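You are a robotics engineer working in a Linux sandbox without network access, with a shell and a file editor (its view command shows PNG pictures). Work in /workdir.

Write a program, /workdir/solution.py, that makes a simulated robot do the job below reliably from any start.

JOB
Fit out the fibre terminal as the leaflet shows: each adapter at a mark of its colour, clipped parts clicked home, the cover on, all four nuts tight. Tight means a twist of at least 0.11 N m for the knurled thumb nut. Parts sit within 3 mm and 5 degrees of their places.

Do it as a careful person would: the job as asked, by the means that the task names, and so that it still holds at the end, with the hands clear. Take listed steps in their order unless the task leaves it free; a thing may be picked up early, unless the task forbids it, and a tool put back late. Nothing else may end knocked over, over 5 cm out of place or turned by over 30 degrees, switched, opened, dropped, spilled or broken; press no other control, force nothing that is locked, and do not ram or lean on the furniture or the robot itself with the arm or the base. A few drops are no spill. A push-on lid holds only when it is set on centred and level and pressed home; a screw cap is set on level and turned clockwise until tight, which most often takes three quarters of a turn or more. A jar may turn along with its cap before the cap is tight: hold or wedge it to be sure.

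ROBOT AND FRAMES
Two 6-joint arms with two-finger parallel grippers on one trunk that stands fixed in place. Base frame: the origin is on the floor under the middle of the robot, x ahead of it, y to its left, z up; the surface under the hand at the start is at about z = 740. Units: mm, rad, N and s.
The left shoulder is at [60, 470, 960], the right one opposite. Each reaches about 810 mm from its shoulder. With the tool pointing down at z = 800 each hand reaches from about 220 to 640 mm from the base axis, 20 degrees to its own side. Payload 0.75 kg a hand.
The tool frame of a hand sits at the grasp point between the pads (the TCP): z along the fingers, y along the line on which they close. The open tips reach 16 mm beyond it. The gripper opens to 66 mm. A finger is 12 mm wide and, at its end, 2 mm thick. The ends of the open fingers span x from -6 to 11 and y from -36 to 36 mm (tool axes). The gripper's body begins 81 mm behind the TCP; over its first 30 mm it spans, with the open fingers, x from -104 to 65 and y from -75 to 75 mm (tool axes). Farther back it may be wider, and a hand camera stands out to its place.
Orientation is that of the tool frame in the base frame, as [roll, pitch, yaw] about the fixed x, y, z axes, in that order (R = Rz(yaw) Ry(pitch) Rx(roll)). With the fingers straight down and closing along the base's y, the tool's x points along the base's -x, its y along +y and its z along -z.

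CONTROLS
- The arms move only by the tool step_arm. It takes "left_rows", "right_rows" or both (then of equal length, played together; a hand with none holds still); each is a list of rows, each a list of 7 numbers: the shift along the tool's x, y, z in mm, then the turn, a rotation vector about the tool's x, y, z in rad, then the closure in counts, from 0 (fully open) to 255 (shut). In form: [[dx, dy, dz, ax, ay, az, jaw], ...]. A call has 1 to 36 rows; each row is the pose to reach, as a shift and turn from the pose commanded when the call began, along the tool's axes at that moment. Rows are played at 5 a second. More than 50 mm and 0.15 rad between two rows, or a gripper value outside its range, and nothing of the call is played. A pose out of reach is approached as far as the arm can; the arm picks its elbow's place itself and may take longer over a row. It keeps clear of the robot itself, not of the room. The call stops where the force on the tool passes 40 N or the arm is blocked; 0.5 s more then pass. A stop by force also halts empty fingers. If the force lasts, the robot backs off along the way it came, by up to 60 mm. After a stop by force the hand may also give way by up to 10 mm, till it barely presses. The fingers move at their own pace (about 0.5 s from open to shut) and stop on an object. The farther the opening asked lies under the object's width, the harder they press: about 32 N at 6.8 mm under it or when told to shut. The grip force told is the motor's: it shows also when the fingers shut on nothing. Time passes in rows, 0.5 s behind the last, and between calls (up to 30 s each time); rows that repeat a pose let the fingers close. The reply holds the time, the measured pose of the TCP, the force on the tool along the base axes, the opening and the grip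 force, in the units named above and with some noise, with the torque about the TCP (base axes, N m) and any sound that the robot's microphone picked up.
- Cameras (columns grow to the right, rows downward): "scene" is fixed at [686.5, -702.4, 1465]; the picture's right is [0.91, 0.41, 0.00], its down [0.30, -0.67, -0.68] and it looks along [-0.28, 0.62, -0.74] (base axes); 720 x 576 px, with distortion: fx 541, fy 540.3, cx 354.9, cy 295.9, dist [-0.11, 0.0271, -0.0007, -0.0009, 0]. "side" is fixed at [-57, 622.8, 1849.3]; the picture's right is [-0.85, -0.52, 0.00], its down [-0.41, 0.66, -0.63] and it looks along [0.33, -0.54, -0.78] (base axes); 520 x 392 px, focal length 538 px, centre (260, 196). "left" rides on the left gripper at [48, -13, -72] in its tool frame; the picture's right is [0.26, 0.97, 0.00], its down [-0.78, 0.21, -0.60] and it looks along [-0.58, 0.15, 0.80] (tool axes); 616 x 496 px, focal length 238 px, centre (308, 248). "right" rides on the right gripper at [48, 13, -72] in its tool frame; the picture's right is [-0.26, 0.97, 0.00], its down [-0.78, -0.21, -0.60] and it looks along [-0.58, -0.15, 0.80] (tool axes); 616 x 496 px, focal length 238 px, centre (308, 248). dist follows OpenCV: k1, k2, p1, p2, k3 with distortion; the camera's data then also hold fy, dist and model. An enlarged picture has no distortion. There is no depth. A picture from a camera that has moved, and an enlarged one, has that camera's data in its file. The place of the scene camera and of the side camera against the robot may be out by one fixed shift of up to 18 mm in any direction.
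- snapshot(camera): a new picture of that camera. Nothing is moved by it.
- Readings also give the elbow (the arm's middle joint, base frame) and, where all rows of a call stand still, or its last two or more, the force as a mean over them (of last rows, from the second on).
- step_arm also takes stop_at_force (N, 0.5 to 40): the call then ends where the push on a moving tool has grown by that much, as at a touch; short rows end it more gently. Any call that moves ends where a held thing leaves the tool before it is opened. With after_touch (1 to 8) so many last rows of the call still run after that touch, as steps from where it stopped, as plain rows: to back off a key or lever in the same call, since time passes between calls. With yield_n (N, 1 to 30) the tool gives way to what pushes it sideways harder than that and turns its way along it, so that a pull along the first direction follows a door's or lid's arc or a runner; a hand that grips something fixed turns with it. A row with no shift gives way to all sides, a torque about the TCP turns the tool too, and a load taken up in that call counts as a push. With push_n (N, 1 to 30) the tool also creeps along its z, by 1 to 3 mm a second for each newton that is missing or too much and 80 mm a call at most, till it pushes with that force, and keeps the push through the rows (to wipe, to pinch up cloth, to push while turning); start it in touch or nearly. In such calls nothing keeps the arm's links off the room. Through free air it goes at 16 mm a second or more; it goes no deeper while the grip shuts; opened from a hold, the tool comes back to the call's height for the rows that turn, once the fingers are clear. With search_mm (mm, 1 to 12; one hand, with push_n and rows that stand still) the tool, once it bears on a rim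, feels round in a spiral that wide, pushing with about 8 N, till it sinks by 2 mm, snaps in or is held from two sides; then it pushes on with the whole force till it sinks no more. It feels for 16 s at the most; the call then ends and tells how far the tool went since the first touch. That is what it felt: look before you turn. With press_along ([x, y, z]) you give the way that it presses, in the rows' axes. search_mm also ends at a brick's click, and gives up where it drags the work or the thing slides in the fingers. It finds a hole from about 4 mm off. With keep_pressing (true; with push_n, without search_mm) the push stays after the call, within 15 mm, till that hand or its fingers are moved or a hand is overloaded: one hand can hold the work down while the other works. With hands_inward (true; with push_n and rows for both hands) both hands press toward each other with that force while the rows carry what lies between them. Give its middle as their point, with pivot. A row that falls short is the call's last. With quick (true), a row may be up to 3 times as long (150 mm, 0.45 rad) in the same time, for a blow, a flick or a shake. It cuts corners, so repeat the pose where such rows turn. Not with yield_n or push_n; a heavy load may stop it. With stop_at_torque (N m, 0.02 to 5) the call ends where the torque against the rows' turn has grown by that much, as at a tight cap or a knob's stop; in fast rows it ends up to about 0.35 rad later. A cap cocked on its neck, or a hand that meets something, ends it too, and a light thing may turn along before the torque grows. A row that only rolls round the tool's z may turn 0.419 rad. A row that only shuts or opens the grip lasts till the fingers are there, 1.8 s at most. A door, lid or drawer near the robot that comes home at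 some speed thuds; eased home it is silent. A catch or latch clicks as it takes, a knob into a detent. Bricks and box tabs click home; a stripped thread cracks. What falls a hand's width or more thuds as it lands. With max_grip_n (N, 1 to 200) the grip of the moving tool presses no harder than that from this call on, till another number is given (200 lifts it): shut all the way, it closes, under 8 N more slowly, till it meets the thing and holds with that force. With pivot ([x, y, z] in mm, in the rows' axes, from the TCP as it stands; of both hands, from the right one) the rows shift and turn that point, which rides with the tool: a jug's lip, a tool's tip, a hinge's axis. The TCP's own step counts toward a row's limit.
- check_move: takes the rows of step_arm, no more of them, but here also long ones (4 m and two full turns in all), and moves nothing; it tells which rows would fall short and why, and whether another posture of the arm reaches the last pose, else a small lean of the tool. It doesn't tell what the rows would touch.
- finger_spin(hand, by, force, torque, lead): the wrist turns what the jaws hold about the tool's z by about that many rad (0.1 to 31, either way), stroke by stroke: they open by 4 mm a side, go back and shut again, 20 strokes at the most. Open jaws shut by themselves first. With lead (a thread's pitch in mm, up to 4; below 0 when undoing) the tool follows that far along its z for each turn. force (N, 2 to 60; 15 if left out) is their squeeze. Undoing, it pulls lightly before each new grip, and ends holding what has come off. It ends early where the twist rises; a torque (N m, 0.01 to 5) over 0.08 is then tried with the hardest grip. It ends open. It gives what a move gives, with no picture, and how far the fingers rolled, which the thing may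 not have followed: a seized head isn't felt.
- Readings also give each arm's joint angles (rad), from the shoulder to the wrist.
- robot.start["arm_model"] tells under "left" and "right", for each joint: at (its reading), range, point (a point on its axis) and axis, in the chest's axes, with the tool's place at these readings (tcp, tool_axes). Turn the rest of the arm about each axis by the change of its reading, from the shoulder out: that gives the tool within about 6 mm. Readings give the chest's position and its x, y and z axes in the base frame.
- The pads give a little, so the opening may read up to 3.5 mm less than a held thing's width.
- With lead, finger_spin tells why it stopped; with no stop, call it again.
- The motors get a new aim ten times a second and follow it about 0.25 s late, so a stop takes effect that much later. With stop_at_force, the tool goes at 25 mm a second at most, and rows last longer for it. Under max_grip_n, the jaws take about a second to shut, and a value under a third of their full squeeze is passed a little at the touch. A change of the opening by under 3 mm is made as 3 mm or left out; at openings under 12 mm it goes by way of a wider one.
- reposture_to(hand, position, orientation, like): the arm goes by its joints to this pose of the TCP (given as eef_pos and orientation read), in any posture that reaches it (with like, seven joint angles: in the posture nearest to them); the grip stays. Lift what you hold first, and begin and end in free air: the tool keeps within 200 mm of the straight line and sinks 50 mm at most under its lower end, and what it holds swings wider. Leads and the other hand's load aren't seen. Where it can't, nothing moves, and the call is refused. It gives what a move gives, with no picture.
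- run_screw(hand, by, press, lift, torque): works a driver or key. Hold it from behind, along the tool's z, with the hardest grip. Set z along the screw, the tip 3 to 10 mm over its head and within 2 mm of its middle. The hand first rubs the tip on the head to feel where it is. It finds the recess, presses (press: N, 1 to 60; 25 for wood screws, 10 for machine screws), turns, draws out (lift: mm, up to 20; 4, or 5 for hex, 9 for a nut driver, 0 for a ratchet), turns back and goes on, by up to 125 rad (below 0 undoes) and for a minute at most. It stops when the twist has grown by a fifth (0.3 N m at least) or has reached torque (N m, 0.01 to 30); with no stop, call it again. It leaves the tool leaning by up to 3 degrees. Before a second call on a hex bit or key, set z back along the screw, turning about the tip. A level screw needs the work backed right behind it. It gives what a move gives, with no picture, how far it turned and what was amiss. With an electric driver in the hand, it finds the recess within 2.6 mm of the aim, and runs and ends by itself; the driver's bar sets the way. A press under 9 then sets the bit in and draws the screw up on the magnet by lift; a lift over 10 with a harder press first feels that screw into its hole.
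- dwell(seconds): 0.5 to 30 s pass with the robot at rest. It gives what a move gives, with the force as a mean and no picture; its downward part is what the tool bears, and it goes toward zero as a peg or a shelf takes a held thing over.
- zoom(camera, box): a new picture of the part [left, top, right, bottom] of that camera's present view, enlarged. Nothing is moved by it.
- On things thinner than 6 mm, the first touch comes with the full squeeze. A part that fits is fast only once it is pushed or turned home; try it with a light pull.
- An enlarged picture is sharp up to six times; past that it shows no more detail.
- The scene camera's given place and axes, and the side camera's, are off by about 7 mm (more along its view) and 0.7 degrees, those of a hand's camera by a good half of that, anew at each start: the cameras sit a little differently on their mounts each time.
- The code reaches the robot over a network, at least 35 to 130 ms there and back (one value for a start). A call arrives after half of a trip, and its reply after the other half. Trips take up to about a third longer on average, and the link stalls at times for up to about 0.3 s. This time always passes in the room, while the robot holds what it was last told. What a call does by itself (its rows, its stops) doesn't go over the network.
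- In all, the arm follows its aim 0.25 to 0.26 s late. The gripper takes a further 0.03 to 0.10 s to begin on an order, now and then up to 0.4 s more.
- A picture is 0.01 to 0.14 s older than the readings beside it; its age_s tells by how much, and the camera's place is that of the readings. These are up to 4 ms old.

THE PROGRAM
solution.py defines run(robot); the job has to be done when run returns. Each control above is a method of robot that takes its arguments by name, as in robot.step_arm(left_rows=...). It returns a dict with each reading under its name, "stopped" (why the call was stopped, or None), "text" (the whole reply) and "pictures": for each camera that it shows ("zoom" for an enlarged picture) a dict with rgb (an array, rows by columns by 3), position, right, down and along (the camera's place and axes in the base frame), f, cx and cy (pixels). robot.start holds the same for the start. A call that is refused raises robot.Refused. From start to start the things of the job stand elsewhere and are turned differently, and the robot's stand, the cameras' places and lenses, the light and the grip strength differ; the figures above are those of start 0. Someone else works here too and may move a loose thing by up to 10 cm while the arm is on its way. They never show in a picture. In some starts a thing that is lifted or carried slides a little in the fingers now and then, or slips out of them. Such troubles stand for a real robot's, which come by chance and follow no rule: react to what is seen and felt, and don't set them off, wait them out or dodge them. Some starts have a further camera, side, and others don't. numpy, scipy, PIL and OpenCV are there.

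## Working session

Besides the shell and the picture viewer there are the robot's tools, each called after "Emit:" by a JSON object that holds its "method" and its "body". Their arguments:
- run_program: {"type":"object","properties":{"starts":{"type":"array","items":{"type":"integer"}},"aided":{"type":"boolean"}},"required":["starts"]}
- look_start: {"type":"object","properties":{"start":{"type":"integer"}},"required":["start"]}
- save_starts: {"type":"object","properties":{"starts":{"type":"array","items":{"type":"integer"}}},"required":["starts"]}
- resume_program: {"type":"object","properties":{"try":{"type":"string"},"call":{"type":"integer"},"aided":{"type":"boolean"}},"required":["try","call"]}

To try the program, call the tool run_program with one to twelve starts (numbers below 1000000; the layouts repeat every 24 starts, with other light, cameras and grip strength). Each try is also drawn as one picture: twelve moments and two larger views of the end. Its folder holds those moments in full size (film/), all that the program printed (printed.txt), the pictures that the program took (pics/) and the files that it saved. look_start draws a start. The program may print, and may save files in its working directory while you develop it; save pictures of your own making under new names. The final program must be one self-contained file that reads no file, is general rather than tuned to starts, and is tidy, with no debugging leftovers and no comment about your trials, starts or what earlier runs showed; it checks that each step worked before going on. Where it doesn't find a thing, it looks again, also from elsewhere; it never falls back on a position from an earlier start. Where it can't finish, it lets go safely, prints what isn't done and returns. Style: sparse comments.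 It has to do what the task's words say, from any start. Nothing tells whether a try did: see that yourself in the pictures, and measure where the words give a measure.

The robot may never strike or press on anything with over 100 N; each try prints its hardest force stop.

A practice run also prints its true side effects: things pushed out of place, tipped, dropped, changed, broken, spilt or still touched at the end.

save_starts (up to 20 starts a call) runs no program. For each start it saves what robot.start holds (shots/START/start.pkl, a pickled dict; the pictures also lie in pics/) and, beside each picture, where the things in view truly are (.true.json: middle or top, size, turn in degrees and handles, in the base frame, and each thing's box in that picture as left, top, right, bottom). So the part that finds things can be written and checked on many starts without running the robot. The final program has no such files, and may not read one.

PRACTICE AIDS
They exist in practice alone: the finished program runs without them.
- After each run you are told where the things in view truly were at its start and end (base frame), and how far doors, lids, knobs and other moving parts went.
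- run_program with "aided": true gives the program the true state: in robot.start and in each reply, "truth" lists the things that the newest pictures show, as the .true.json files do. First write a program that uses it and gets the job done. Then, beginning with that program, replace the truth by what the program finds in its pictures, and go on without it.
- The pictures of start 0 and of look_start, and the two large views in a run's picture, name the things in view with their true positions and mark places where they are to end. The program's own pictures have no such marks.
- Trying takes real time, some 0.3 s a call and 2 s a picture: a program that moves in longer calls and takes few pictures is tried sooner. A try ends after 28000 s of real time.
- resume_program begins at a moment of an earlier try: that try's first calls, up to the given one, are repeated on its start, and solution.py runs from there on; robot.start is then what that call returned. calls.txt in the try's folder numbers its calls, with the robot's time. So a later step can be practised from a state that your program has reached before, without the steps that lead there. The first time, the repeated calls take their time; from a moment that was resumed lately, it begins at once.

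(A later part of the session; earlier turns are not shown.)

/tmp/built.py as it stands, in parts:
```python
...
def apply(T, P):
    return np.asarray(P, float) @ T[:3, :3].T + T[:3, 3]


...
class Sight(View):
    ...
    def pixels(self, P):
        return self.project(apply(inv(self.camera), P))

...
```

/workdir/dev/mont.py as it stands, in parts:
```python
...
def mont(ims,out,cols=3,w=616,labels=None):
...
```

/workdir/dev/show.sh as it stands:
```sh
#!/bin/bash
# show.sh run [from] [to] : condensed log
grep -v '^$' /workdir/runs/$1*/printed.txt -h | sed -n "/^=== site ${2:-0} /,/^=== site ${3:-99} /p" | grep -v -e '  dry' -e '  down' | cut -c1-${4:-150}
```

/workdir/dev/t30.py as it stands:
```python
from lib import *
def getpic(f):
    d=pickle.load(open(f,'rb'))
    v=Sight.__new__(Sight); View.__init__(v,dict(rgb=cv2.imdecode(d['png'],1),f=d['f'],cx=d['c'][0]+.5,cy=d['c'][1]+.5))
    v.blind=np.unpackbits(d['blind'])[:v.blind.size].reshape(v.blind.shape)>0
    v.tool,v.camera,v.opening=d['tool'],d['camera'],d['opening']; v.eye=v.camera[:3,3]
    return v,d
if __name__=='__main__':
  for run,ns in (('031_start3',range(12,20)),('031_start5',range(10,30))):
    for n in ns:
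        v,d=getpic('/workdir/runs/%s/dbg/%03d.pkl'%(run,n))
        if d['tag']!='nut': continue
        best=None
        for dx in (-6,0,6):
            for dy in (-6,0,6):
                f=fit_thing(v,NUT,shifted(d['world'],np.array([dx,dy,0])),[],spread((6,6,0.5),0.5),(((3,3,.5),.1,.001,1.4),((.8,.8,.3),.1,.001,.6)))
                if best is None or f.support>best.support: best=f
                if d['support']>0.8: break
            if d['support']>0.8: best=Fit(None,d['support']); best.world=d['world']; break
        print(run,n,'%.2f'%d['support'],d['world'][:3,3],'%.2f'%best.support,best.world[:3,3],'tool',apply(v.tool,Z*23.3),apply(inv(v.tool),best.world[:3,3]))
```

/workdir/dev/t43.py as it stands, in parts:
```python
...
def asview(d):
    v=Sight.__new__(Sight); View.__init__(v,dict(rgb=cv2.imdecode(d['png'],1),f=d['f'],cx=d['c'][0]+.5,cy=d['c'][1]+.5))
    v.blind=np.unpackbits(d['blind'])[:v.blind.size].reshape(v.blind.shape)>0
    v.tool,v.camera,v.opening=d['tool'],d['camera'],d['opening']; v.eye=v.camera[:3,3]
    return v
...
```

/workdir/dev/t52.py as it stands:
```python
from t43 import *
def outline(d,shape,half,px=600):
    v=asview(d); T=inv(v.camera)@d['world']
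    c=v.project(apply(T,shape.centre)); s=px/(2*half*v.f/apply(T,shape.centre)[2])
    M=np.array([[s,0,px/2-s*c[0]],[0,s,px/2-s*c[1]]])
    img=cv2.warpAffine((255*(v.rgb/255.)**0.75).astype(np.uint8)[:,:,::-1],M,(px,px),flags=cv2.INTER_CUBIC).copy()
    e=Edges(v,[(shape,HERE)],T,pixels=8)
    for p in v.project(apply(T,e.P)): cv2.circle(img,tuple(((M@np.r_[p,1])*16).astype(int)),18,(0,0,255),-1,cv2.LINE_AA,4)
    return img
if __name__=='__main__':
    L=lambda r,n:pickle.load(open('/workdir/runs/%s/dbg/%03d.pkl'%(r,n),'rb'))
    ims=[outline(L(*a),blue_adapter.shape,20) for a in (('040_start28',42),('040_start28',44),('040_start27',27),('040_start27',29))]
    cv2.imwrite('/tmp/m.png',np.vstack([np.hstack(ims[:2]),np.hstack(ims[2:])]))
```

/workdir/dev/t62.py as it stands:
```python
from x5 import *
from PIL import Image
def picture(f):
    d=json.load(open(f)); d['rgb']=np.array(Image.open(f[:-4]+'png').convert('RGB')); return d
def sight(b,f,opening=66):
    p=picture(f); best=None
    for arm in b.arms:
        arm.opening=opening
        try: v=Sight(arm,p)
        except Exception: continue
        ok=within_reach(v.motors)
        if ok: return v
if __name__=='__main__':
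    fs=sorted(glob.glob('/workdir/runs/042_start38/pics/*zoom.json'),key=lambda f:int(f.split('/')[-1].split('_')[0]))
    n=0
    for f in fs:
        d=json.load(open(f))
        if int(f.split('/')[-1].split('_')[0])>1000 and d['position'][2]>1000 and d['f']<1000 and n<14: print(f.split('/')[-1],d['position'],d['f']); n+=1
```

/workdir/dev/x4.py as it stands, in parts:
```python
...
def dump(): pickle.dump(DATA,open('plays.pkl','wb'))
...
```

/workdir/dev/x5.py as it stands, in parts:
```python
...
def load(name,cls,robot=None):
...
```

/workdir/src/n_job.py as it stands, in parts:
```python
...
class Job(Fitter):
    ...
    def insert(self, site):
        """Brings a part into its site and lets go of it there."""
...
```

View /workdir/runs/044_start50/film.png

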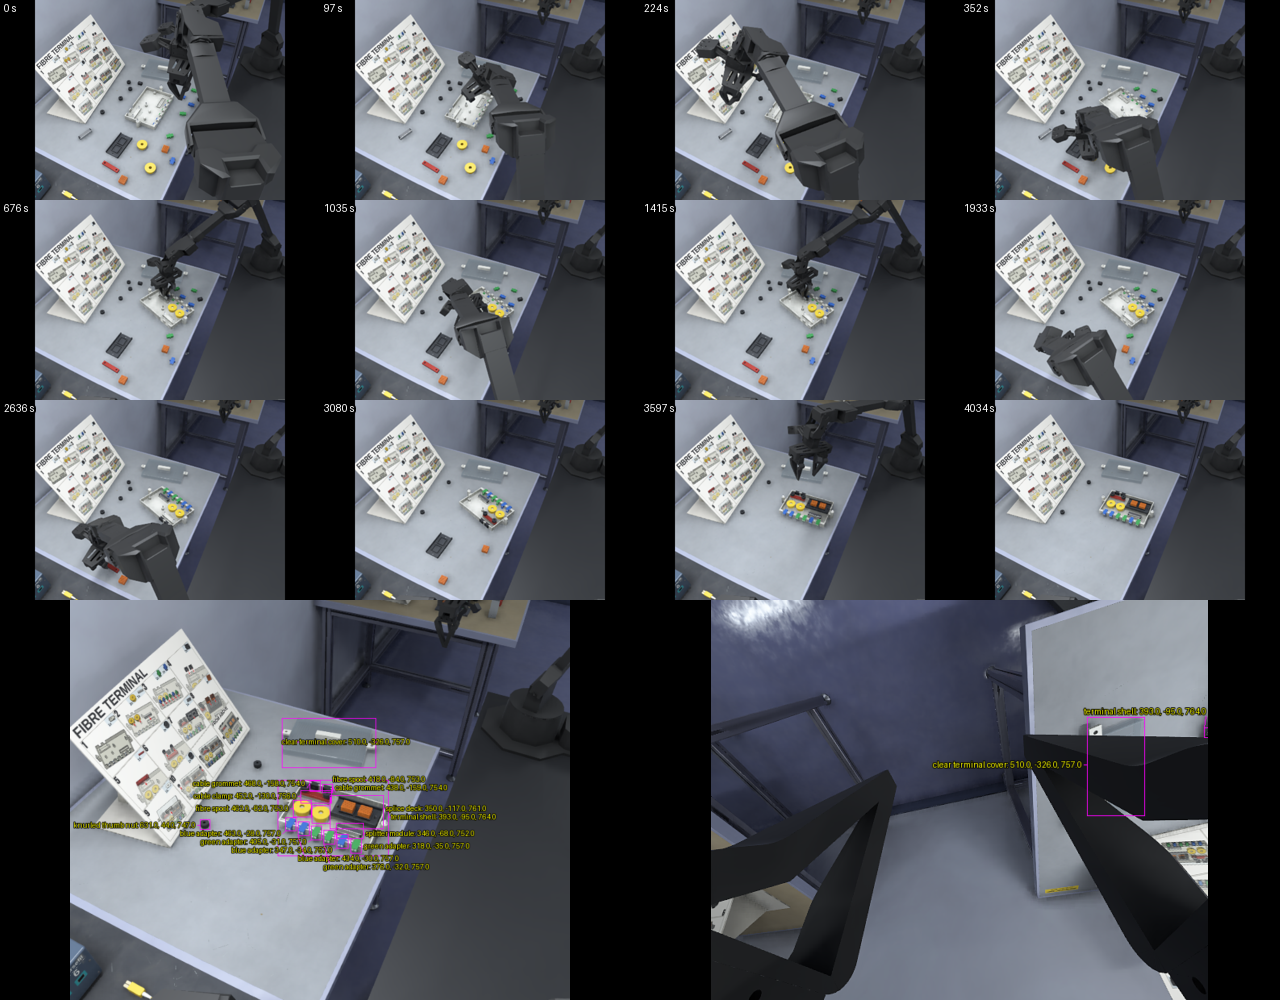

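```bash
cd /workdir; ls runs/044_start50/dbg/*.jpg | tail -3; python3 - <<'E'
import sys; sys.path.insert(0,'dev')
from x5 import *
fs=sorted(glob.glob('runs/044_start50/dbg/*.jpg'))[-3:]
ps=sorted(glob.glob('runs/044_start50/pics/*right.png'),key=lambda f:int(f.split('/')[-1].split('_')[0]))
ps=[p for p in ps if len(p)]
import os
d=pickle.load(open(fs[-1][:-3]+'pkl','rb'))
k=[i for i,p in enumerate(ps) if norm(np.array(json.load(open(p[:-3]+'json'))['position'])-d['camera'][:3,3])<12][-1]
print(ps[k-1:k+3])
mont([cv2.imread(f) for f in fs]+[cv2.imread(p) for p in ps[k:k+3]],'/tmp/m.png',3,520)
E
sed -n 1806,1822p runs/044_start50/calls.txt | tr '\n' ';'
```

```text
runs/044_start50/dbg/256.jpg
runs/044_start50/dbg/257.jpg
runs/044_start50/dbg/258.jpg
['runs/044_start50/pics/1878_right.png', 'runs/044_start50/pics/1889_right.png', 'runs/044_start50/pics/1897_right.png', 'runs/044_start50/pics/1899_right.png']
1806 3396.8 s step_arm;1807 3398.9 s step_arm;1808 3400.9 s step_arm;1809 3402.9 s step_arm;1810 3405.1 s step_arm;1811 3407.0 s step_arm;1812 3408.6 s step_arm;1813 3409.5 s step_arm;1814 3411.1 s step_arm;1815 3411.2 s snapshot;1816 3416.5 s step_arm;1817 3418.3 s step_arm;1818 3419.7 s step_arm;1819 3421.2 s step_arm;1820 3422.6 s step_arm;1821 3426.3 s step_arm;1822 3426.3 s snapshot;
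```

View /tmp/m.png

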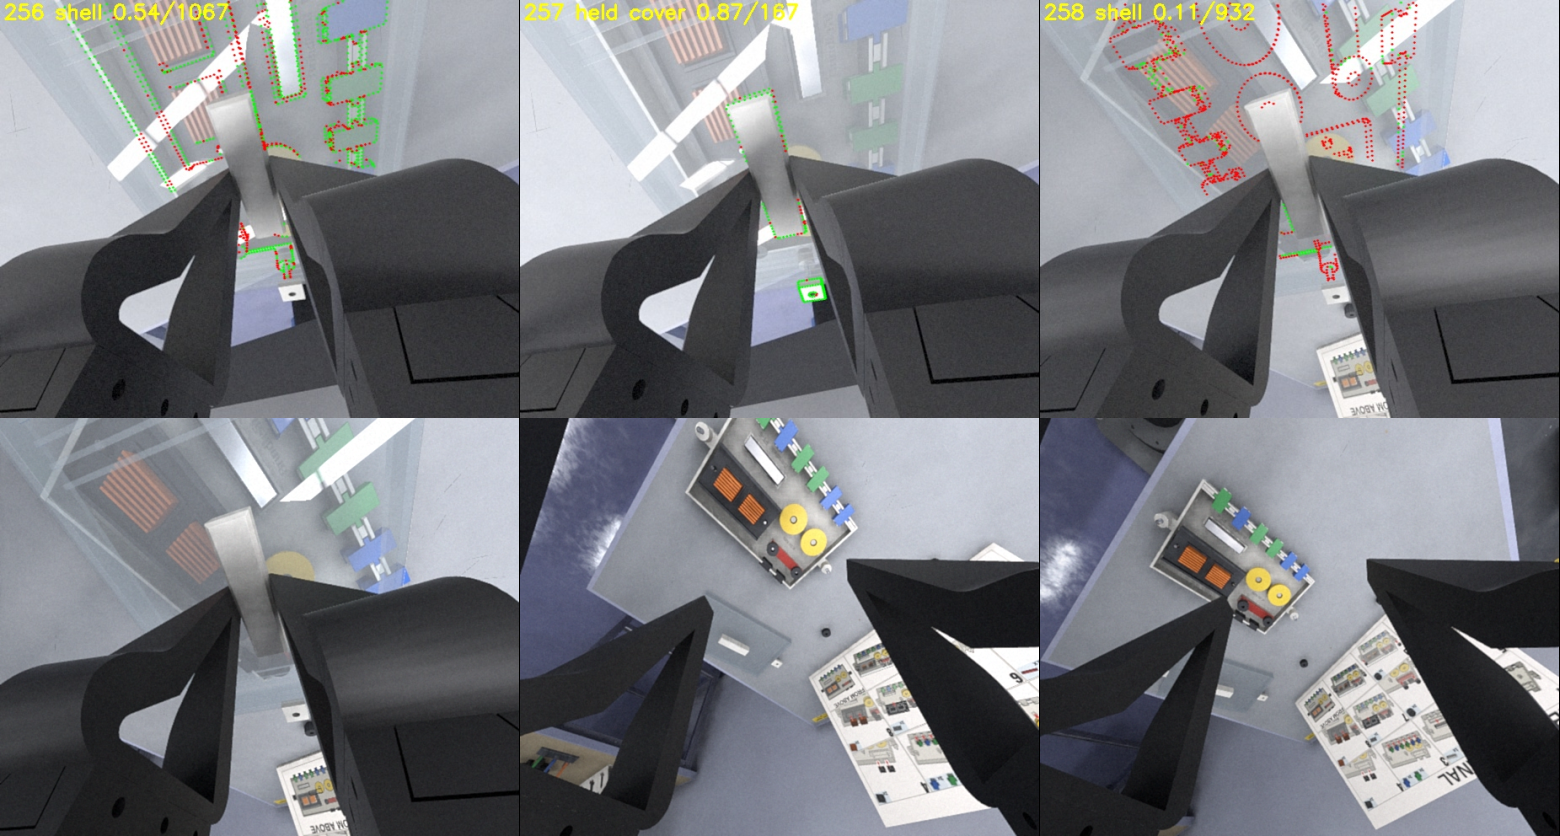

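```bash
cd /workdir; dev/show.sh 044_start50 2 3 110 | grep -e "^Trying" -e "^carry" -e "tap " -e "F 24" -e "held" -e snap -e wriggle -e "F 4" | awk '{printf "%s\n",$0}' | uniq | grep -v "F 4" | cut -c1-100 | head -120
```

```text
carry splitter 2 -24.00 [418.81  14.79]
carry splitter 1 30.00 [ 356. -280.]
  held 0.71 0.75 [ 0.07  0.23  0.54  0.4  -0.32 -1.67] [-0.2   0.33  1.16  0.45  0.07 -1.59]
  tap [0.4  0.08 4.55] entry 5.80 [-5.3 -5.4  6.5] []
   F 24 [-0.39  0.37  0.94] [-0.5 -0.9 32. ] []
  held 0.71 0.75 [ 0.35 -0.    0.44 -0.03 -1.   -0.63] [-2.37 -1.57 -2.41 -2.9   7.09 -0.6 ]
  tap [-0.27  0.7   5.09] entry 5.80 [-3.1 -2.7  6.5] []
  held 0.56 0.72 [-2.03 -0.29  0.65 -1.42 -0.25 -0.68] [-2.87 -0.46  1.3  -3.1   6.82 -1.29]
  tap [-0.5   1.02  6.64] entry 5.80 [-3.5 -3.4 11.4] []
  held 0.67 0.71 [-1.91 -0.32 -0.18 -1.03  0.92  0.21] [-3.28  0.08  1.77 -0.86  6.84 -0.84]
  tap [-1.24  0.11  6.96] entry 5.80 [-8.2 -6.7 11.7] []
   wriggle 0 0 1 0.33
   wriggle 0 0 -1 0.26
   wriggle 0 1 1 -0.08
   wriggle 0 1 -1 0.05
   wriggle 1 0 1 -0.11
   wriggle 1 0 -1 1.40
   wriggle 1 1 1 0.52
   wriggle 1 1 -1 0.16
  held 0.77 0.80 [ 3.23 -0.66  0.16 -0.77 -1.78  2.46] [ 4.19 -0.79 -2.81 -0.8  -2.24  2.19]
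  tap [-0.13 -1.08  3.42] entry 5.80 [-3.5 -3.8  5.4] []
   F 24 [-0.73 -1.26  2.98] [-2.9 -3.3 28.3] []
Trying again: the splitter does not click, so it is upside down
carry splitter 2 30.00 [ 354.9  -284.73]
carry splitter 1 30.00 [ 356. -292.]
  held 0.76 0.75 [-1.65  0.64  0.25  0.53  2.14 -0.57] [-2.03  1.66  0.3   3.18  0.67 -1.89]
  tap [-0.67 -0.46  2.29] entry 5.80 [-3.  -3.1  3.4] []
   F 24 [-2.18 -0.48  0.94] [-4.1 -3.2 32.9] []
  held 0.73 0.75 [-0.11  0.99 -0.07  1.84  0.61 -0.68] [ 1.81  1.36 -2.5   3.02 -3.46 -0.79]
  tap [-0.07  1.71  4.16] entry 5.80 [-6.7 -5.5  5.9] []
   F 24 [-1.5   0.89  0.49] [-0.3  0.7 30. ] []
Trying again: the splitter does not click, so it is upside down
carry splitter 2 35.00 [404.78  72.69]
carry splitter 1 -38.00 [272.  32.]
  held 0.70 0.80 [-1.71  0.37 -0.01  0.77  0.8  -0.75] [-1.45  0.5   0.08  1.35 -5.99  0.13]
  tap [-0.74  0.82  4.96] entry 5.80 [-8.5 -5.5  6.1] []
  held 0.65 0.68 [-1.62  0.09 -0.07  0.22  0.01 -0.64] [-1.37  0.02 -1.15  0.69 -2.55 -0.03]
  tap [-0.94  1.19  4.86] entry 5.80 [-6.7 -5.1  5.4] []
  held 0.65 0.68 [-1.36 -0.05 -0.16 -0.02  0.36 -0.52] [-1.06 -0.07 -1.17  0.53 -4.71  0.61]
  tap [ 0.02 -1.41  5.96] entry 5.80 [-5.8 -4.6  8.7] []
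  held 0.65 0.68 [-1.84 -0.1  -0.02 -0.    0.67 -0.31] [-2.61 -0.01  1.67 -0.83  7.66 -1.19]
  tap [-0.25  1.38  4.71] entry 5.80 [-0.4 -0.2  5. ] []
  held 0.65 0.65 [-1.01  0.45 -0.26 -0.59 -0.39 -1.97] [-0.71  0.28 -2.4  -0.23 -4.33 -1.59]
  tap [ 0.02 -0.84  4.89] entry 5.80 [-1.6 -2.1  7.6] []
   F 24 [ 0.18 -1.81  0.92] [-1.2 -3.6 27.1] []
   F 24 [ 0.03 -1.79  0.79] [ 0.7  0.2 32.9] []
  held 0.63 0.67 [-1.68  0.89 -0.04  0.34 -0.33 -2.48] [-1.91  0.88  2.94 -1.08  1.95 -2.98]
  tap [-0.93  0.58  3.11] entry 5.80 [-2.7 -1.7  3.1] []
   F 24 [-1.51  0.57  0.89] [-3.4 -4.  32.8] []
Trying again: the splitter does not click, so it is upside down
carry splitter 2 35.00 [386.32 135.33]
carry splitter 1 35.00 [284.  20.]
  held 0.85 0.85 [ 0.06 -0.31  0.3  -0.59 -0.38 -0.49] [-0.36 -0.31  1.45 -0.85  2.44 -0.67]
  tap [-1.02  2.4   6.47] entry 5.80 [-5.9 -5.7  8.3] []
  held 0.67 0.77 [-0.61  0.55  0.9   0.9   1.24 -1.24] [-1.05  0.93  1.79  2.74  2.65 -0.61]
  tap [-0.66  0.37  5.37] entry 5.80 [-8.1 -7.4  8.8] []
  held 0.62 0.72 [-1.59  0.38  1.05  0.28 -2.02 -2.14] [-1.5  -0.32 -4.29  0.22  3.35 -1.53]
  tap [-0.01  0.73  7.7 ] entry 5.80 [-2.1 -1.7 11.2] []
  held 0.60 0.70 [-0.74 -0.04  0.74 -0.3  -1.16 -1.52] [-2.98  0.13  5.45 -2.13  3.01 -2.11]
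  tap [-0.85  1.3   8.98] entry 5.80 [-3.5 -3.4 10.8] []
  held 0.59 0.64 [-0.3  -0.39  1.09 -0.89 -2.13  1.18] [-0.32 -0.66  1.42 -2.44 -2.47  1.51]
  tap [-0.27  0.29  9.95] entry 5.80 [-2.4 -2.8 17.2] []
  held 0.64 0.71 [-0.41  0.88  0.87 -0.03 -0.49 -1.7 ] [-1.96  0.64  4.7  -3.    5.23 -1.48]
  tap [ 0.32  0.45 10.79] entry 5.80 [-0.7 -0.2 17.9] []
  held 0.63 0.68 [-0.43  0.01  0.77 -0.47 -0.8  -0.19] [-1.29 -0.04  3.13 -1.55  2.69 -0.24]
  tap [-0.5   0.52 10.35] entry 5.80 [-3.6 -3.8 25.3] []
  held 0.67 0.71 [ 1.48  0.89 -0.17 -0.37  0.09 -2.15] [ 0.06  0.39  2.79 -2.54  5.56 -1.63]
  tap [ 0.85  1.37 10.26] entry 5.80 [-8.5 -6.  15.1] []
Trying again: the splitter does not go in
  held 0.67 0.74 [ 1.47 -0.21 -0.1  -1.35 -1.14 -0.89] [ 1.02 -0.21 -2.93 -2.42  1.36 -0.7 ]
  tap [-0.03  1.27  4.62] entry 5.80 [-1.1 -0.3  4.1] []
   F 24 [0.36 0.76 1.48] [-6.2 -5.1 31.8] []
  held 0.66 0.70 [-1.48 -0.26 -0.17 -0.04  0.21 -1.45] [ 1.18 -0.43  1.78 -1.4  -6.22 -0.91]
  tap [-0.87 -0.24  6.28] entry 5.80 [-6.  -6.   8.6] []
   F 24 [-1.13  0.7   1.26] [-6.  -5.3 31.5] []
Trying again: the splitter does not click, so it is upside down
carry splitter 2 30.00 [384.79  97.57]
carry splitter 1 30.00 [284.  32.]
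  held 0.71 0.72 [-0.92  0.4   0.05  1.09 -0.69 -1.21] [-0.82  0.42 -0.6   1.49 -0.87 -1.13]
  tap [-0.61  2.16  5.56] entry 5.80 [-6.7 -5.4  4.8] []
  held 0.70 0.70 [-1.01 -0.08 -0.03  0.17  0.47 -0.32] [-1.35 -0.22 -0.48 -0.07  4.56 -1.14]
  tap [ 0.93 -0.2   3.71] entry 5.80 [-6.5 -4.5  7.1] []
   F 24 [1.68 0.49 0.88] [ 2.7  2.1 31.5] []
  held 0.70 0.71 [-0.42  0.07 -0.06 -0.39  1.04 -0.72] [-1.6  -1.3  -0.73 -2.35 10.9  -1.67]
  tap [-0.33  0.71  3.47] entry 5.80 [-2.2 -2.1  6. ] []
   F 24 [-0.9   0.39  1.13] [-5.9 -6.3 33.4] []
Trying again: the splitter does not click, so it is upside down
carry splitter 2 -38.00 [360.83 193.54]
carry splitter 1 -43.00 [272.  44.]
  held 0.75 0.76 [ 1.63  0.01  0.52 -0.23  1.76 -0.28] [ 0.02  0.06 -0.91 -0.64 -0.32 -0.4 ]
  tap [0.52 1.03 6.28] entry 5.80 [-5.6 -3.   9.5] []
  held 0.69 0.80 [ 1.64 -0.54  0.19 -1.75  0.37 -0.51] [ 1.68 -0.79  2.6  -1.92  4.3  -0.25]
  tap [-0.76  1.6   6.51] entry 5.80 [-8.  -6.4  8.6] []
  held 0.64 0.75 [ 0.86 -0.13  0.06  0.1   1.03 -0.84] [ 1.77 -2.43  5.87 -1.21  0.83 -0.91]
  tap [ 0.16 -1.46  8.18] entry 5.80 [-8.2 -6.3 12.3] []
  held 0.58 0.61 [ 0.51  0.05 -0.26  0.34 -0.91 -0.34] [ 0.46  0.54 -3.08  0.45 -1.48 -0.83]
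  tap [0.4  0.44 7.04] entry 5.80 [-8.7 -6.7  8.4] []
  held 0.67 0.68 [ 0.86 -0.05 -0.07  0.19  1.74 -1.34] [-1.68  0.    3.05  2.34 17.64 -1.6 ]
  tap [-0.31  0.64  6.7 ] entry 5.80 [3.3 2.  9.5] []
  held 0.61 0.60 [ 0.37 -0.06 -0.13  1.    0.61 -1.71] [ 2.27 -0.43  2.2   2.6  -6.36 -3.76]
  tap [ 0.03 -0.95  7.07] entry 5.80 [-8.4 -7.6  9.8] []
  held 0.50 0.60 [ 0.57  0.29  0.01  1.13 -0.32  0.32] [ 0.54 -1.08  0.38  1.24  0.01 -2.65]
Trying again: the splitter has shifted in the fingers
  held 0.68 0.83 [ 0.25  0.3   0.3   0.36 -1.58 -1.65] [-0.92  0.71  2.07  2.73  1.09 -0.9 ]
  tap [-0.74  0.26  5.18] entry 5.80 [-2.6 -2.3  6.7] []
   F 24 [-0.54 -0.1   2.63] [-0.3 -1.8 32. ] []
  held 0.70 0.78 [-1.4  -0.03 -0.53  0.34  0.38 -0.12] [-1.77 -0.27 -2.02  0.49  5.57 -0.83]
  tap [-1.57  0.9   5.68] entry 5.80 [-2.9 -2.8  7.2] []
  held 0.66 0.75 [ 1.5   0.6   0.08  0.77 -0.86 -1.07] [-3.72 -0.12  0.07 -1.16 12.88 -2.72]
  tap [-0.09  0.42  6.34] entry 5.80 [-5.9 -5.5  8.8] []
  held 0.61 0.74 [-1.23 -0.53 -0.28 -0.79  1.71  0.55] [-1.54 -0.99 -2.22 -0.41  6.18  0.43]
  tap [-1.   -1.72  5.65] entry 5.80 [-7.5 -6.7  8.9] []
  held 0.62 0.76 [ 1.12  0.04 -0.03 -0.55  0.69 -0.65] [  7.86   0.31  -0.28   1.07 -15.85   4.02]
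Trying again: the splitter has shifted in the fingers
  held 0.74 0.71 [-1.79 -0.04 -0.06  0.75  1.76 -0.8 ] [-1.63  0.33  0.12  2.1  -1.4  -0.39]
  tap [-0.14 -0.05  3.03] entry 5.80 [-8.8 -6.2  6.8] []
   F 24 [-0.49  0.06  2.49] [-3.4 -3.9 32.4] []
  held 0.78 0.78 [-1.56  0.36 -0.32 -0.07 -0.19 -1.04] [-2.01  0.55  0.52  1.71  3.25 -0.61]
  tap [-0.45 -0.75  5.56] entry 5.80 [-8.1 -6.3  7.9] []
   F 24 [-0.57 -0.81  2.18] [-3.3 -3.1 32. ] []
```

```bash
cd /workdir/dev; cat > t68.py <<'E'
from t62 import *
from t43 import asview
from t52 import outline
run=sys.argv[1]; a,n=int(sys.argv[2]),int(sys.argv[3])
ims=[]
for f in sorted(glob.glob('/workdir/runs/%s/dbg/*.pkl'%run)):
    d=pickle.load(open(f,'rb'))
    if d['tag']=='held splitter':
        G=inv(d['tool'])@d['world']
        ims.append((d,G))
print(len(ims))
out=[]
for d,G in ims[a:a+n]:
    print(d['n'],'%.2f'%d['support'],apply(G,SPLITTER.centre),G[:3,0],d['opening'])
    im=cv2.imread('/workdir/runs/%s/dbg/%03d.jpg'%(run,d['n'])); out.append(im)
mont(out,'/tmp/m.png',3,560)
E
python3 t68.py 044_start50 7 6
```

```text
41
43 0.70 [ 5.21  0.27 13.51] [-1.   -0.01  0.02] 10.8
45 0.65 [ 6.83  0.36 13.55] [-1.   -0.02  0.02] 10.8
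47 0.65 [ 8.15  0.35 13.68] [-1.   -0.03  0.02] 10.8
49 0.65 [ 9.91  0.31 13.66] [-1.   -0.04  0.04] 10.8
51 0.65 [10.95  0.88 13.87] [-1.   -0.07  0.03] 10.8
53 0.63 [12.61  1.85 13.86] [-0.99 -0.12  0.02] 10.8
```

View /tmp/m.png

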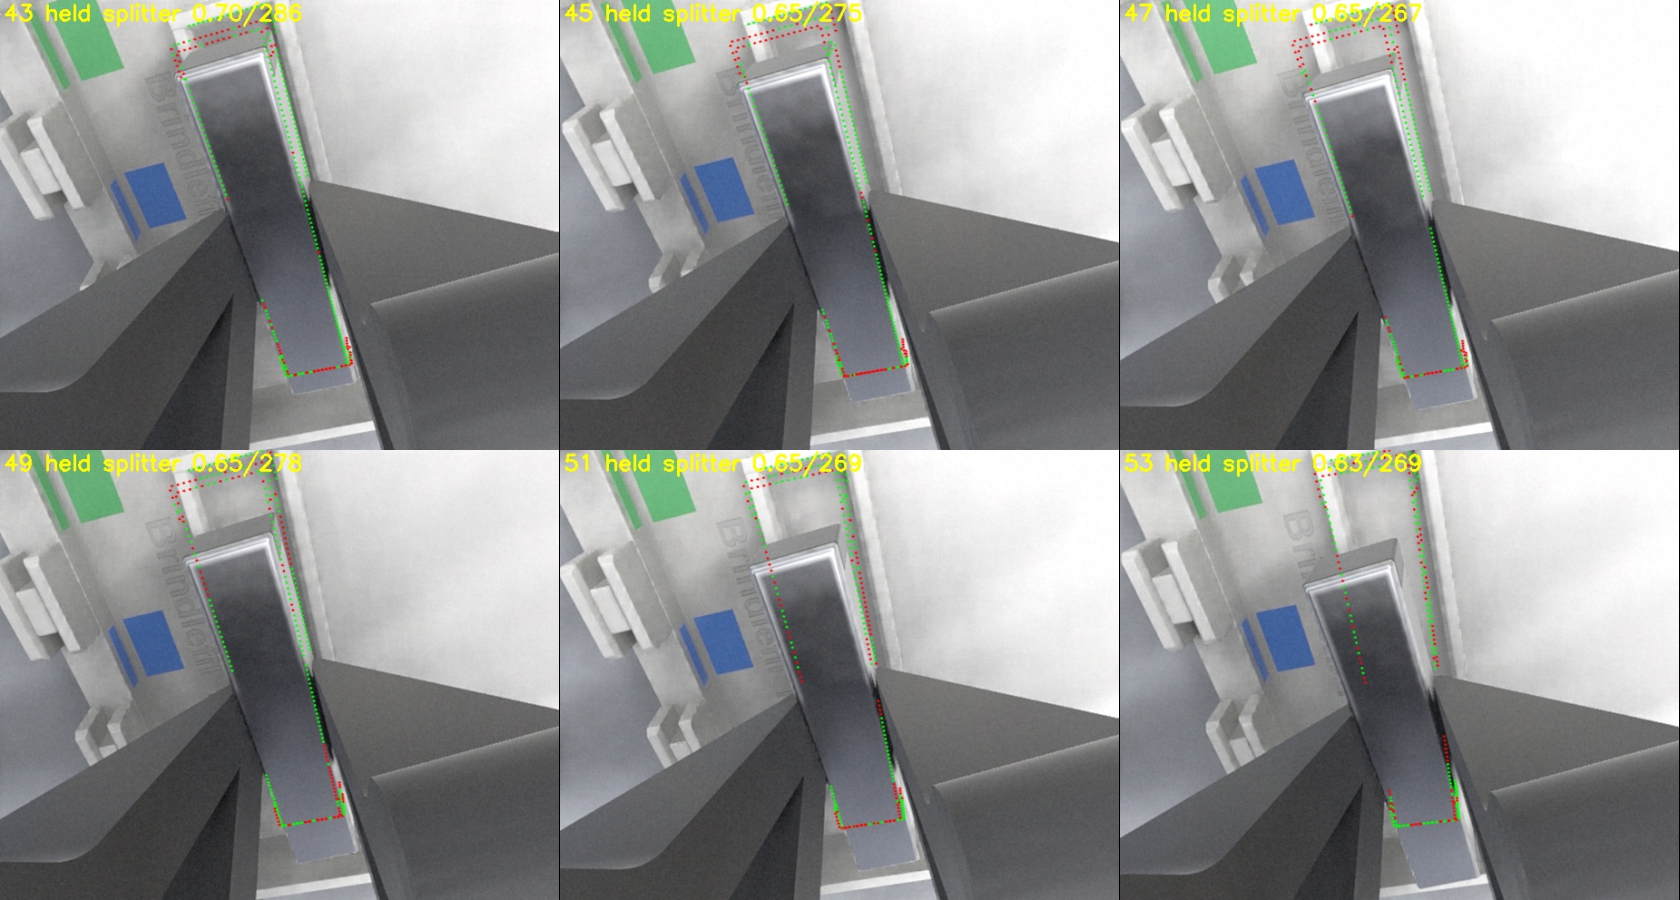

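```bash
cd /workdir/dev; cat > t69.py <<'E'
from t62 import *
from t43 import asview
def firsts(runs):
    out=[]
    for run in runs:
        last=None; fresh=False
        for f in sorted(glob.glob(run+'/dbg/*.pkl')):
            d=pickle.load(open(f,'rb'))
            if d['tag']=='sight splitter': fresh=True; s=d
            if d['tag']=='held splitter':
                d['run']=run.split('/')[-1]; d['first']=fresh; d['sight']=s; out.append(d); fresh=False
            if d['tag']=='held grommet': break
    return out
if __name__=='__main__':
    ds=firsts(sorted(glob.glob('/workdir/runs/04[024]_*')))
    pickle.dump(ds,open('/tmp/spl.pkl','wb'))
    print(len(ds),sum(d['first'] for d in ds))
    ims=[];seen=set()
    for d in ds:
        if d['first'] and d['run'] not in seen:
            seen.add(d['run']); v=asview(d); G=inv(d['tool'])@d['world']
            im=(255*(v.rgb/255.)**0.8).astype(np.uint8)[:,:,::-1].copy()
            c=v.pixels(apply(d['world'],(0,0,14))).astype(int)
            for p in v.pixels(apply(d['world'],[(x,y,z) for x in (-27.3,27.3) for y in (-5.35,5.35) for z in (0.3,14.4)])): cv2.circle(im,tuple(p.astype(int)),2,(0,0,255),-1)
            im=im[:,150:470].copy(); cv2.putText(im,'%s %.2f'%(d['run'][2:],d['support']),(2,490),0,0.8,(0,255,255),2); ims.append(im)
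    mont(ims[:24],'/tmp/m.png',8,240)
E
python3 t69.py
```

```text
136 62
```

View /tmp/m.png

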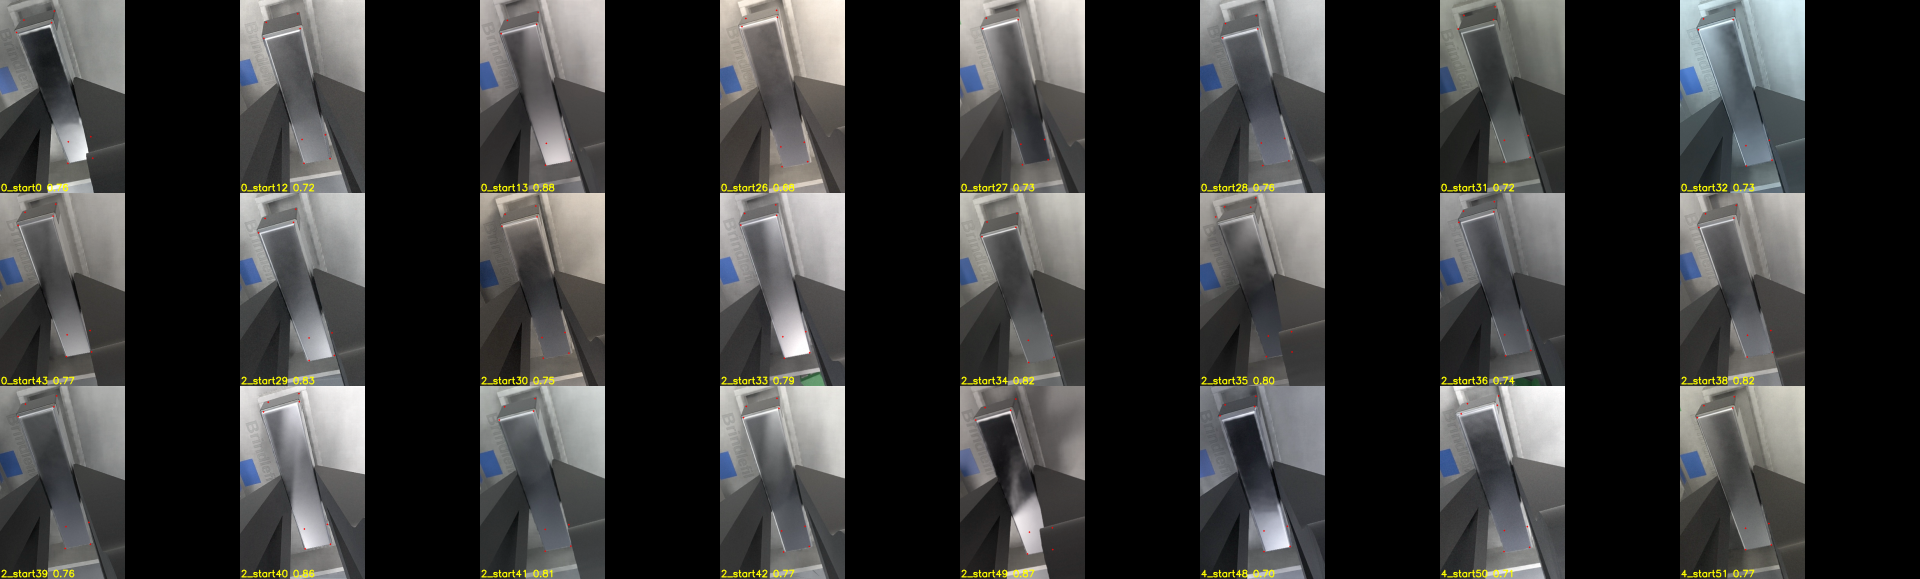

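```bash
cd /workdir/dev; cat > t70.py <<'E'
from t62 import *
from t43 import asview
ds=pickle.load(open('/tmp/spl.pkl','rb'))
seen=set(); ims=[]
for d in ds:
    if d['first'] and d['run'] not in seen and d['run'] in ('040_start12','042_start29','042_start40','042_start49','044_start50','040_start26'):
        seen.add(d['run']); v=asview(d)
        im=(255*(v.rgb/255.)**0.8).astype(np.uint8)[:,:,::-1].copy()
        row=[]
        for x in (27,-27):
            sx=np.sign((inv(d['tool'])@d['world'])[0,0])
            c=v.pixels(apply(d['world'],(x*sx,0,11))); s=2.4
            M=np.array([[s,0,150-s*c[0]],[0,s,150-s*c[1]]]); o=cv2.warpAffine(im,M,(300,300),flags=cv2.INTER_CUBIC)
            for p in v.pixels(apply(d['world'],[(x*sx/27*28,y,z) for y in (-6,6) for z in (0,14.7)])): cv2.circle(o,tuple((M@np.r_[p,1]).astype(int)),2,(0,0,255),-1)
            row.append(o)
        ims.append(np.vstack(row))
cv2.imwrite('/tmp/m.png',np.hstack(ims))
E
python3 t70.py; grep -h -A8 -i '"splitter' ../shots/0/*right*.true.json ../shots/0/pics/*.true.json 2>/dev/null | head -20
```

```text
{"time_s": 0.0, "things": [{"name": "terminal shell", "centre": [413.0, -148.0, 764.0], "size": [237.0, 136.0, 48.0], "yaw": 92.0, "tilt": 0, "foot_top_z": [740.0, 788.0], "box": [0, 41, 210, 187]}, {"name": "cable clamp", "centre": [357.0, 32.0, 744.0], "size": [68.0, 14.0, 8.0], "yaw": -169.0, "tilt": 0, "foot_top_z": [740.0, 748.0], "box": [259, 96, 273, 164]}, {"name": "splice deck", "centre": [433.0, 234.0, 745.0], "size": [100.0, 54.0, 11.0], "yaw": 56.0, "tilt": 0, "foot_top_z": [740.0, 751.0], "box": [360, 193, 421, 248]}, {"name": "clear terminal cover", "centre": [435.0, -397.0, 757.0], "size": [240.0, 136.0, 34.0], "yaw": 4.0, "tilt": 0, "foot_top_z": [740.0, 774.0]}, {"name": "blue adapter",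 "centre": [275.0, 25.0, 745.0], "size": [21.0, 27.0, 10.0], "yaw": -67.0, "tilt": 0, "foot_top_z": [740.0, 750.0], "box": [262, 17, 286, 58]}, {"name": "blue adapter", "centre": [223.0, -159.0, 745.0], "size": [21.0, 27.0, 10.0], "yaw": -90.0, "tilt": 0, "foot_top_z": [740.0, 750.0]}, {"name": "green adapter", "centre": [267.0, -47.0, 745.0], "size": [21.0, 27.0, 10.0], "yaw": 66.0, "tilt": 0, "foot_top_z": [740.0, 750.0], "box": [181, 0, 209, 21]}, {"name": "green adapter", "centre": [285.0, -247.0, 745.0], "size": [21.0, 27.0, 10.0], "yaw": -165.0, "tilt": 0, "foot_top_z": [740.0, 750.0]}, {"name": "blue adapter", "centre": [226.0, -246.0, 745.0], "size": [21.0, 27.0, 10.0], "yaw": 3.0, "tilt": 0, "foot_top_z": [740.0, 750.0]}, {"name": "green adapter", "centre": [227.0, -101.0, 745.0], "size": [21.0, 27.0, 10.0], "yaw": 157.0, "tilt": 0, "foot_top_z": [740.0, 750.0]}, {"name": "cable grommet", "centre": [232.0, -333.0, 746.0], "size": [21.0, 11.0, 15.0], "yaw": 157.0, "tilt": 90, "foot_top_z": [740.0, 751.0]}, {"name": "cable grommet", "centre": [271.0, -169.0, 746.0], "size": [21.0, 11.0, 15.0], "yaw": -168.0, "tilt": 90, "foot_top_z": [740.0, 751.0]}, {"name": "fibre spool", "centre": [388.0, 103.0, 748.0], "size": [39.0, 39.0, 17.0], "yaw": 22.0, "tilt": 0, "foot_top_z": [740.0, 757.0], "box": [302, 162, 334, 194]}, {"name": "fibre spool", "centre": [342.0, 238.0, 748.0], "size": [39.0, 39.0, 17.0], "yaw": 108.0, "tilt": 0, "foot_top_z": [740.0, 757.0], "box": [418, 156, 455, 189]}, {"name": "splitter module", "centre": [551.0, 204.0, 746.0], "size": [56.0, 12.0, 15.0], "yaw": -90.0, "tilt": 90, "foot_top_z": [740.0, 752.0], "box": [329, 276, 364, 293]}, {"name": "knurled thumb nut", "centre": [530.0, 38.0, 747.0], "size": [19.0, 19.0, 14.0], "yaw": 30.0, "tilt":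 0, "foot_top_z": [740.0, 754.0], "box": [243, 247, 257, 260]}]}
--
{"time_s": 0.0, "things": [{"name": "terminal shell", "centre": [413.0, -148.0, 764.0], "size": [237.0, 136.0, 48.0], "yaw": 92.0, "tilt": 0, "foot_top_z": [740.0, 788.0], "box": [338, 0, 538, 157]}, {"name": "cable clamp", "centre": [357.0, 32.0, 744.0], "size": [68.0, 14.0, 8.0], "yaw": -169.0, "tilt": 0, "foot_top_z": [740.0, 748.0], "box": [570, 0, 591, 20]}, {"name": "splice deck", "centre": [433.0, 234.0, 745.0], "size": [100.0, 54.0, 11.0], "yaw": 56.0, "tilt": 0, "foot_top_z": [740.0, 751.0]}, {"name": "clear terminal cover", "centre": [435.0, -397.0, 757.0], "size": [240.0, 136.0, 34.0], "yaw": 4.0, "tilt": 0, "foot_top_z": [740.0, 774.0], "box": [177, 49, 318, 219]}, {"name": "blue adapter", "centre": [275.0, 25.0, 745.0], "size": [21.0, 27.0, 10.0], "yaw": -67.0, "tilt": 0, "foot_top_z": [740.0, 750.0]}, {"name": "blue adapter", "centre": [223.0, -159.0, 745.0], "size": [21.0, 27.0, 10.0], "yaw": -90.0, "tilt": 0, "foot_top_z": [740.0, 750.0]}, {"name": "green adapter", "centre": [267.0, -47.0, 745.0], "size": [21.0, 27.0, 10.0], "yaw": 66.0, "tilt": 0, "foot_top_z": [740.0, 750.0]}, {"name": "green adapter", "centre": [285.0, -247.0, 745.0], "size": [21.0, 27.0, 10.0], "yaw": -165.0, "tilt": 0, "foot_top_z": [740.0, 750.0]}, {"name": "blue adapter", "centre": [226.0, -246.0, 745.0], "size": [21.0, 27.0, 10.0], "yaw": 3.0, "tilt": 0, "foot_top_z": [740.0, 750.0]}, {"name": "green adapter", "centre": [227.0, -101.0, 745.0], "size": [21.0, 27.0, 10.0], "yaw": 157.0, "tilt": 0, "foot_top_z": [740.0, 750.0]}, {"name": "cable grommet", "centre": [232.0, -333.0, 746.0], "size": [21.0, 11.0, 15.0], "yaw": 157.0, "tilt": 90, "foot_top_z": [740.0, 751.0]}, {"name": "cable grommet", "centre": [271.0, -169.0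, 746.0], "size": [21.0, 11.0, 15.0], "yaw": -168.0, "tilt": 90, "foot_top_z": [740.0, 751.0]}, {"name": "fibre spool", "centre": [388.0, 103.0, 748.0], "size": [39.0, 39.0, 17.0], "yaw": 22.0, "tilt": 0, "foot_top_z": [740.0, 757.0]}, {"name": "fibre spool", "centre": [342.0, 238.0, 748.0], "size": [39.0, 39.0, 17.0], "yaw": 108.0, "tilt": 0, "foot_top_z": [740.0, 757.0]}, {"name": "splitter module", "centre": [551.0, 204.0, 746.0], "size": [56.0, 12.0, 15.0], "yaw": -90.0, "tilt": 90, "foot_top_z": [740.0, 752.0]}, {"name": "knurled thumb nut", "centre": [530.0, 38.0, 747.0], "size": [19.0, 19.0, 14.0], "yaw": 30.0, "tilt": 0, "foot_top_z": [740.0, 754.0], "box": [537, 130, 556, 145]}]}
--
{"time_s": 0.0, "things": [{"name": "terminal shell", "centre": [413.0, -148.0, 764.0], "size": [237.0, 136.0, 48.0], "yaw": 92.0, "tilt": 0, "foot_top_z": [740.0, 788.0], "box": [276, 254, 392, 368]}, {"name": "cable clamp", "centre": [357.0, 32.0, 744.0], "size": [68.0, 14.0, 8.0], "yaw": -169.0, "tilt": 0, "foot_top_z": [740.0, 748.0], "box": [333, 236, 367, 248]}, {"name": "splice deck", "centre": [433.0, 234.0, 745.0], "size": [100.0, 54.0, 11.0], "yaw": 56.0, "tilt": 0, "foot_top_z": [740.0, 751.0], "box": [394, 180, 446, 211]}, {"name": "clear terminal cover", "centre": [435.0, -397.0, 757.0], "size": [240.0, 136.0, 34.0], "yaw": 4.0, "tilt": 0, "foot_top_z": [740.0, 774.0], "box": [195, 372, 358, 498]}, {"name": "blue adapter", "centre": [275.0, 25.0, 745.0], "size": [21.0, 27.0, 10.0], "yaw": -67.0, "tilt": 0, "foot_top_z": [740.0, 750.0], "box": [305, 228, 319, 237]}, {"name": "blue adapter", "centre": [223.0, -159.0, 745.0], "size": [21.0, 27.0, 10.0], "yaw": -90.0, "tilt": 0, "foot_top_z": [740.0, 750.0], "box": [235, 279, 250, 291]}, {"name": "green adapter", "centre": [267.0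, -47.0, 745.0], "size": [21.0, 27.0, 10.0], "yaw": 66.0, "tilt": 0, "foot_top_z": [740.0, 750.0], "box": [286, 247, 299, 260]}, {"name": "green adapter", "centre": [285.0, -247.0, 745.0], "size": [21.0, 27.0, 10.0], "yaw": -165.0, "tilt": 0, "foot_top_z": [740.0, 750.0], "box": [239, 321, 252, 337]}, {"name": "blue adapter", "centre": [226.0, -246.0, 745.0], "size": [21.0, 27.0, 10.0], "yaw": 3.0, "tilt": 0, "foot_top_z": [740.0, 750.0], "box": [210, 310, 225, 326]}, {"name": "green adapter", "centre": [227.0, -101.0, 745.0], "size": [21.0, 27.0, 10.0], "yaw": 157.0, "tilt": 0, "foot_top_z": [740.0, 750.0], "box": [252, 259, 268, 272]}, {"name": "cable grommet", "centre": [232.0, -333.0, 746.0], "size": [21.0, 11.0, 15.0], "yaw": 157.0, "tilt": 90, "foot_top_z": [740.0, 751.0], "box": [183, 348, 199, 364]}, {"name": "cable grommet", "centre": [271.0, -169.0, 746.0], "size": [21.0, 11.0, 15.0], "yaw": -168.0, "tilt": 90, "foot_top_z": [740.0, 751.0], "box": [255, 291, 269, 302]}, {"name": "fibre spool", "centre": [388.0, 103.0, 748.0], "size": [39.0, 39.0, 17.0], "yaw": 22.0, "tilt": 0, "foot_top_z": [740.0, 757.0], "box": [369, 214, 389, 232]}, {"name": "fibre spool", "centre": [342.0, 238.0, 748.0], "size": [39.0, 39.0, 17.0], "yaw": 108.0, "tilt": 0, "foot_top_z": [740.0, 757.0], "box": [374, 175, 391, 191]}, {"name": "splitter module", "centre": [551.0, 204.0, 746.0], "size": [56.0, 12.0, 15.0], "yaw": -90.0, "tilt": 90, "foot_top_z": [740.0, 752.0], "box": [461, 207, 475, 228]}, {"name": "knurled thumb nut", "centre": [530.0, 38.0, 747.0], "size": [19.0, 19.0, 14.0], "yaw": 30.0, "tilt": 0, "foot_top_z": [740.0, 754.0], "box": [428, 258, 439, 268]}]}
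--
{"time_s": 0.0, "things": [{"name": "terminal shell", "centre": [413.0, -148.0, 764.0], "size": [237.0, 136.0, 48.0], "yaw": 92.0, "tilt": 0, "foot_top_z": [740.0, 788.0], "box": [250, 161, 307, 237]}, {"name": "cable clamp", "centre": [357.0, 32.0, 744.0], "size": [68.0, 14.0, 8.0], "yaw": -169.0, "tilt": 0, "foot_top_z": [740.0, 748.0]}, {"name": "splice deck", "centre": [433.0, 234.0, 745.0], "size": [100.0, 54.0, 11.0], "yaw": 56.0, "tilt": 0, "foot_top_z": [740.0, 751.0], "box": [146, 288, 196, 326]}, {"name": "clear terminal cover", "centre": [435.0, -397.0, 757.0], "size": [240.0, 136.0, 34.0], "yaw": 4.0, "tilt": 0, "foot_top_z": [740.0, 774.0], "box": [264, 111, 347, 167]}, {"name": "blue adapter", "centre": [275.0, 25.0, 745.0], "size": [21.0, 27.0, 10.0], "yaw": -67.0, "tilt": 0, "foot_top_z": [740.0, 750.0], "box": [278, 266, 285, 275]}, {"name": "blue adapter", "centre": [223.0, -159.0, 745.0], "size": [21.0, 27.0, 10.0], "yaw": -90.0, "tilt": 0, "foot_top_z": [740.0, 750.0], "box": [327, 222, 340, 232]}, {"name": "green adapter", "centre": [267.0, -47.0, 745.0], "size": [21.0, 27.0, 10.0], "yaw": 66.0, "tilt": 0, "foot_top_z": [740.0, 750.0], "box": [291, 245, 302, 257]}, {"name": "green adapter", "centre": [285.0, -247.0, 745.0], "size": [21.0, 27.0, 10.0], "yaw": -165.0, "tilt": 0, "foot_top_z": [740.0, 750.0], "box": [324, 189, 332, 200]}, {"name": "blue adapter", "centre": [226.0, -246.0, 745.0], "size": [21.0, 27.0, 10.0], "yaw": 3.0, "tilt": 0, "foot_top_z": [740.0, 750.0], "box": [343, 198, 352, 209]}, {"name": "green adapter", "centre": [227.0, -101.0, 745.0], "size": [21.0, 27.0, 10.0], "yaw": 157.0, "tilt": 0, "foot_top_z": [740.0, 750.0], "box": [315, 237, 327, 248]}, {"name": "cable grommet", "centre": [232.0, -333.0, 746.0], "size": [21.0, 11.0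, 15.0], "yaw": 157.0, "tilt": 90, "foot_top_z": [740.0, 751.0], "box": [355, 176, 365, 186]}, {"name": "cable grommet", "centre": [271.0, -169.0, 746.0], "size": [21.0, 11.0, 15.0], "yaw": -168.0, "tilt": 90, "foot_top_z": [740.0, 751.0], "box": [314, 212, 323, 220]}, {"name": "fibre spool", "centre": [388.0, 103.0, 748.0], "size": [39.0, 39.0, 17.0], "yaw": 22.0, "tilt": 0, "foot_top_z": [740.0, 757.0]}, {"name": "fibre spool", "centre": [342.0, 238.0, 748.0], "size": [39.0, 39.0, 17.0], "yaw": 108.0, "tilt": 0, "foot_top_z": [740.0, 757.0], "box": [193, 317, 211, 335]}, {"name": "splitter module", "centre": [551.0, 204.0, 746.0], "size": [56.0, 12.0, 15.0], "yaw": -90.0, "tilt": 90, "foot_top_z": [740.0, 752.0], "box": [129, 262, 150, 284]}, {"name": "knurled thumb nut", "centre": [530.0, 38.0, 747.0], "size": [19.0, 19.0, 14.0], "yaw": 30.0, "tilt": 0, "foot_top_z": [740.0, 754.0], "box": [185, 223, 193, 232]}]}
```

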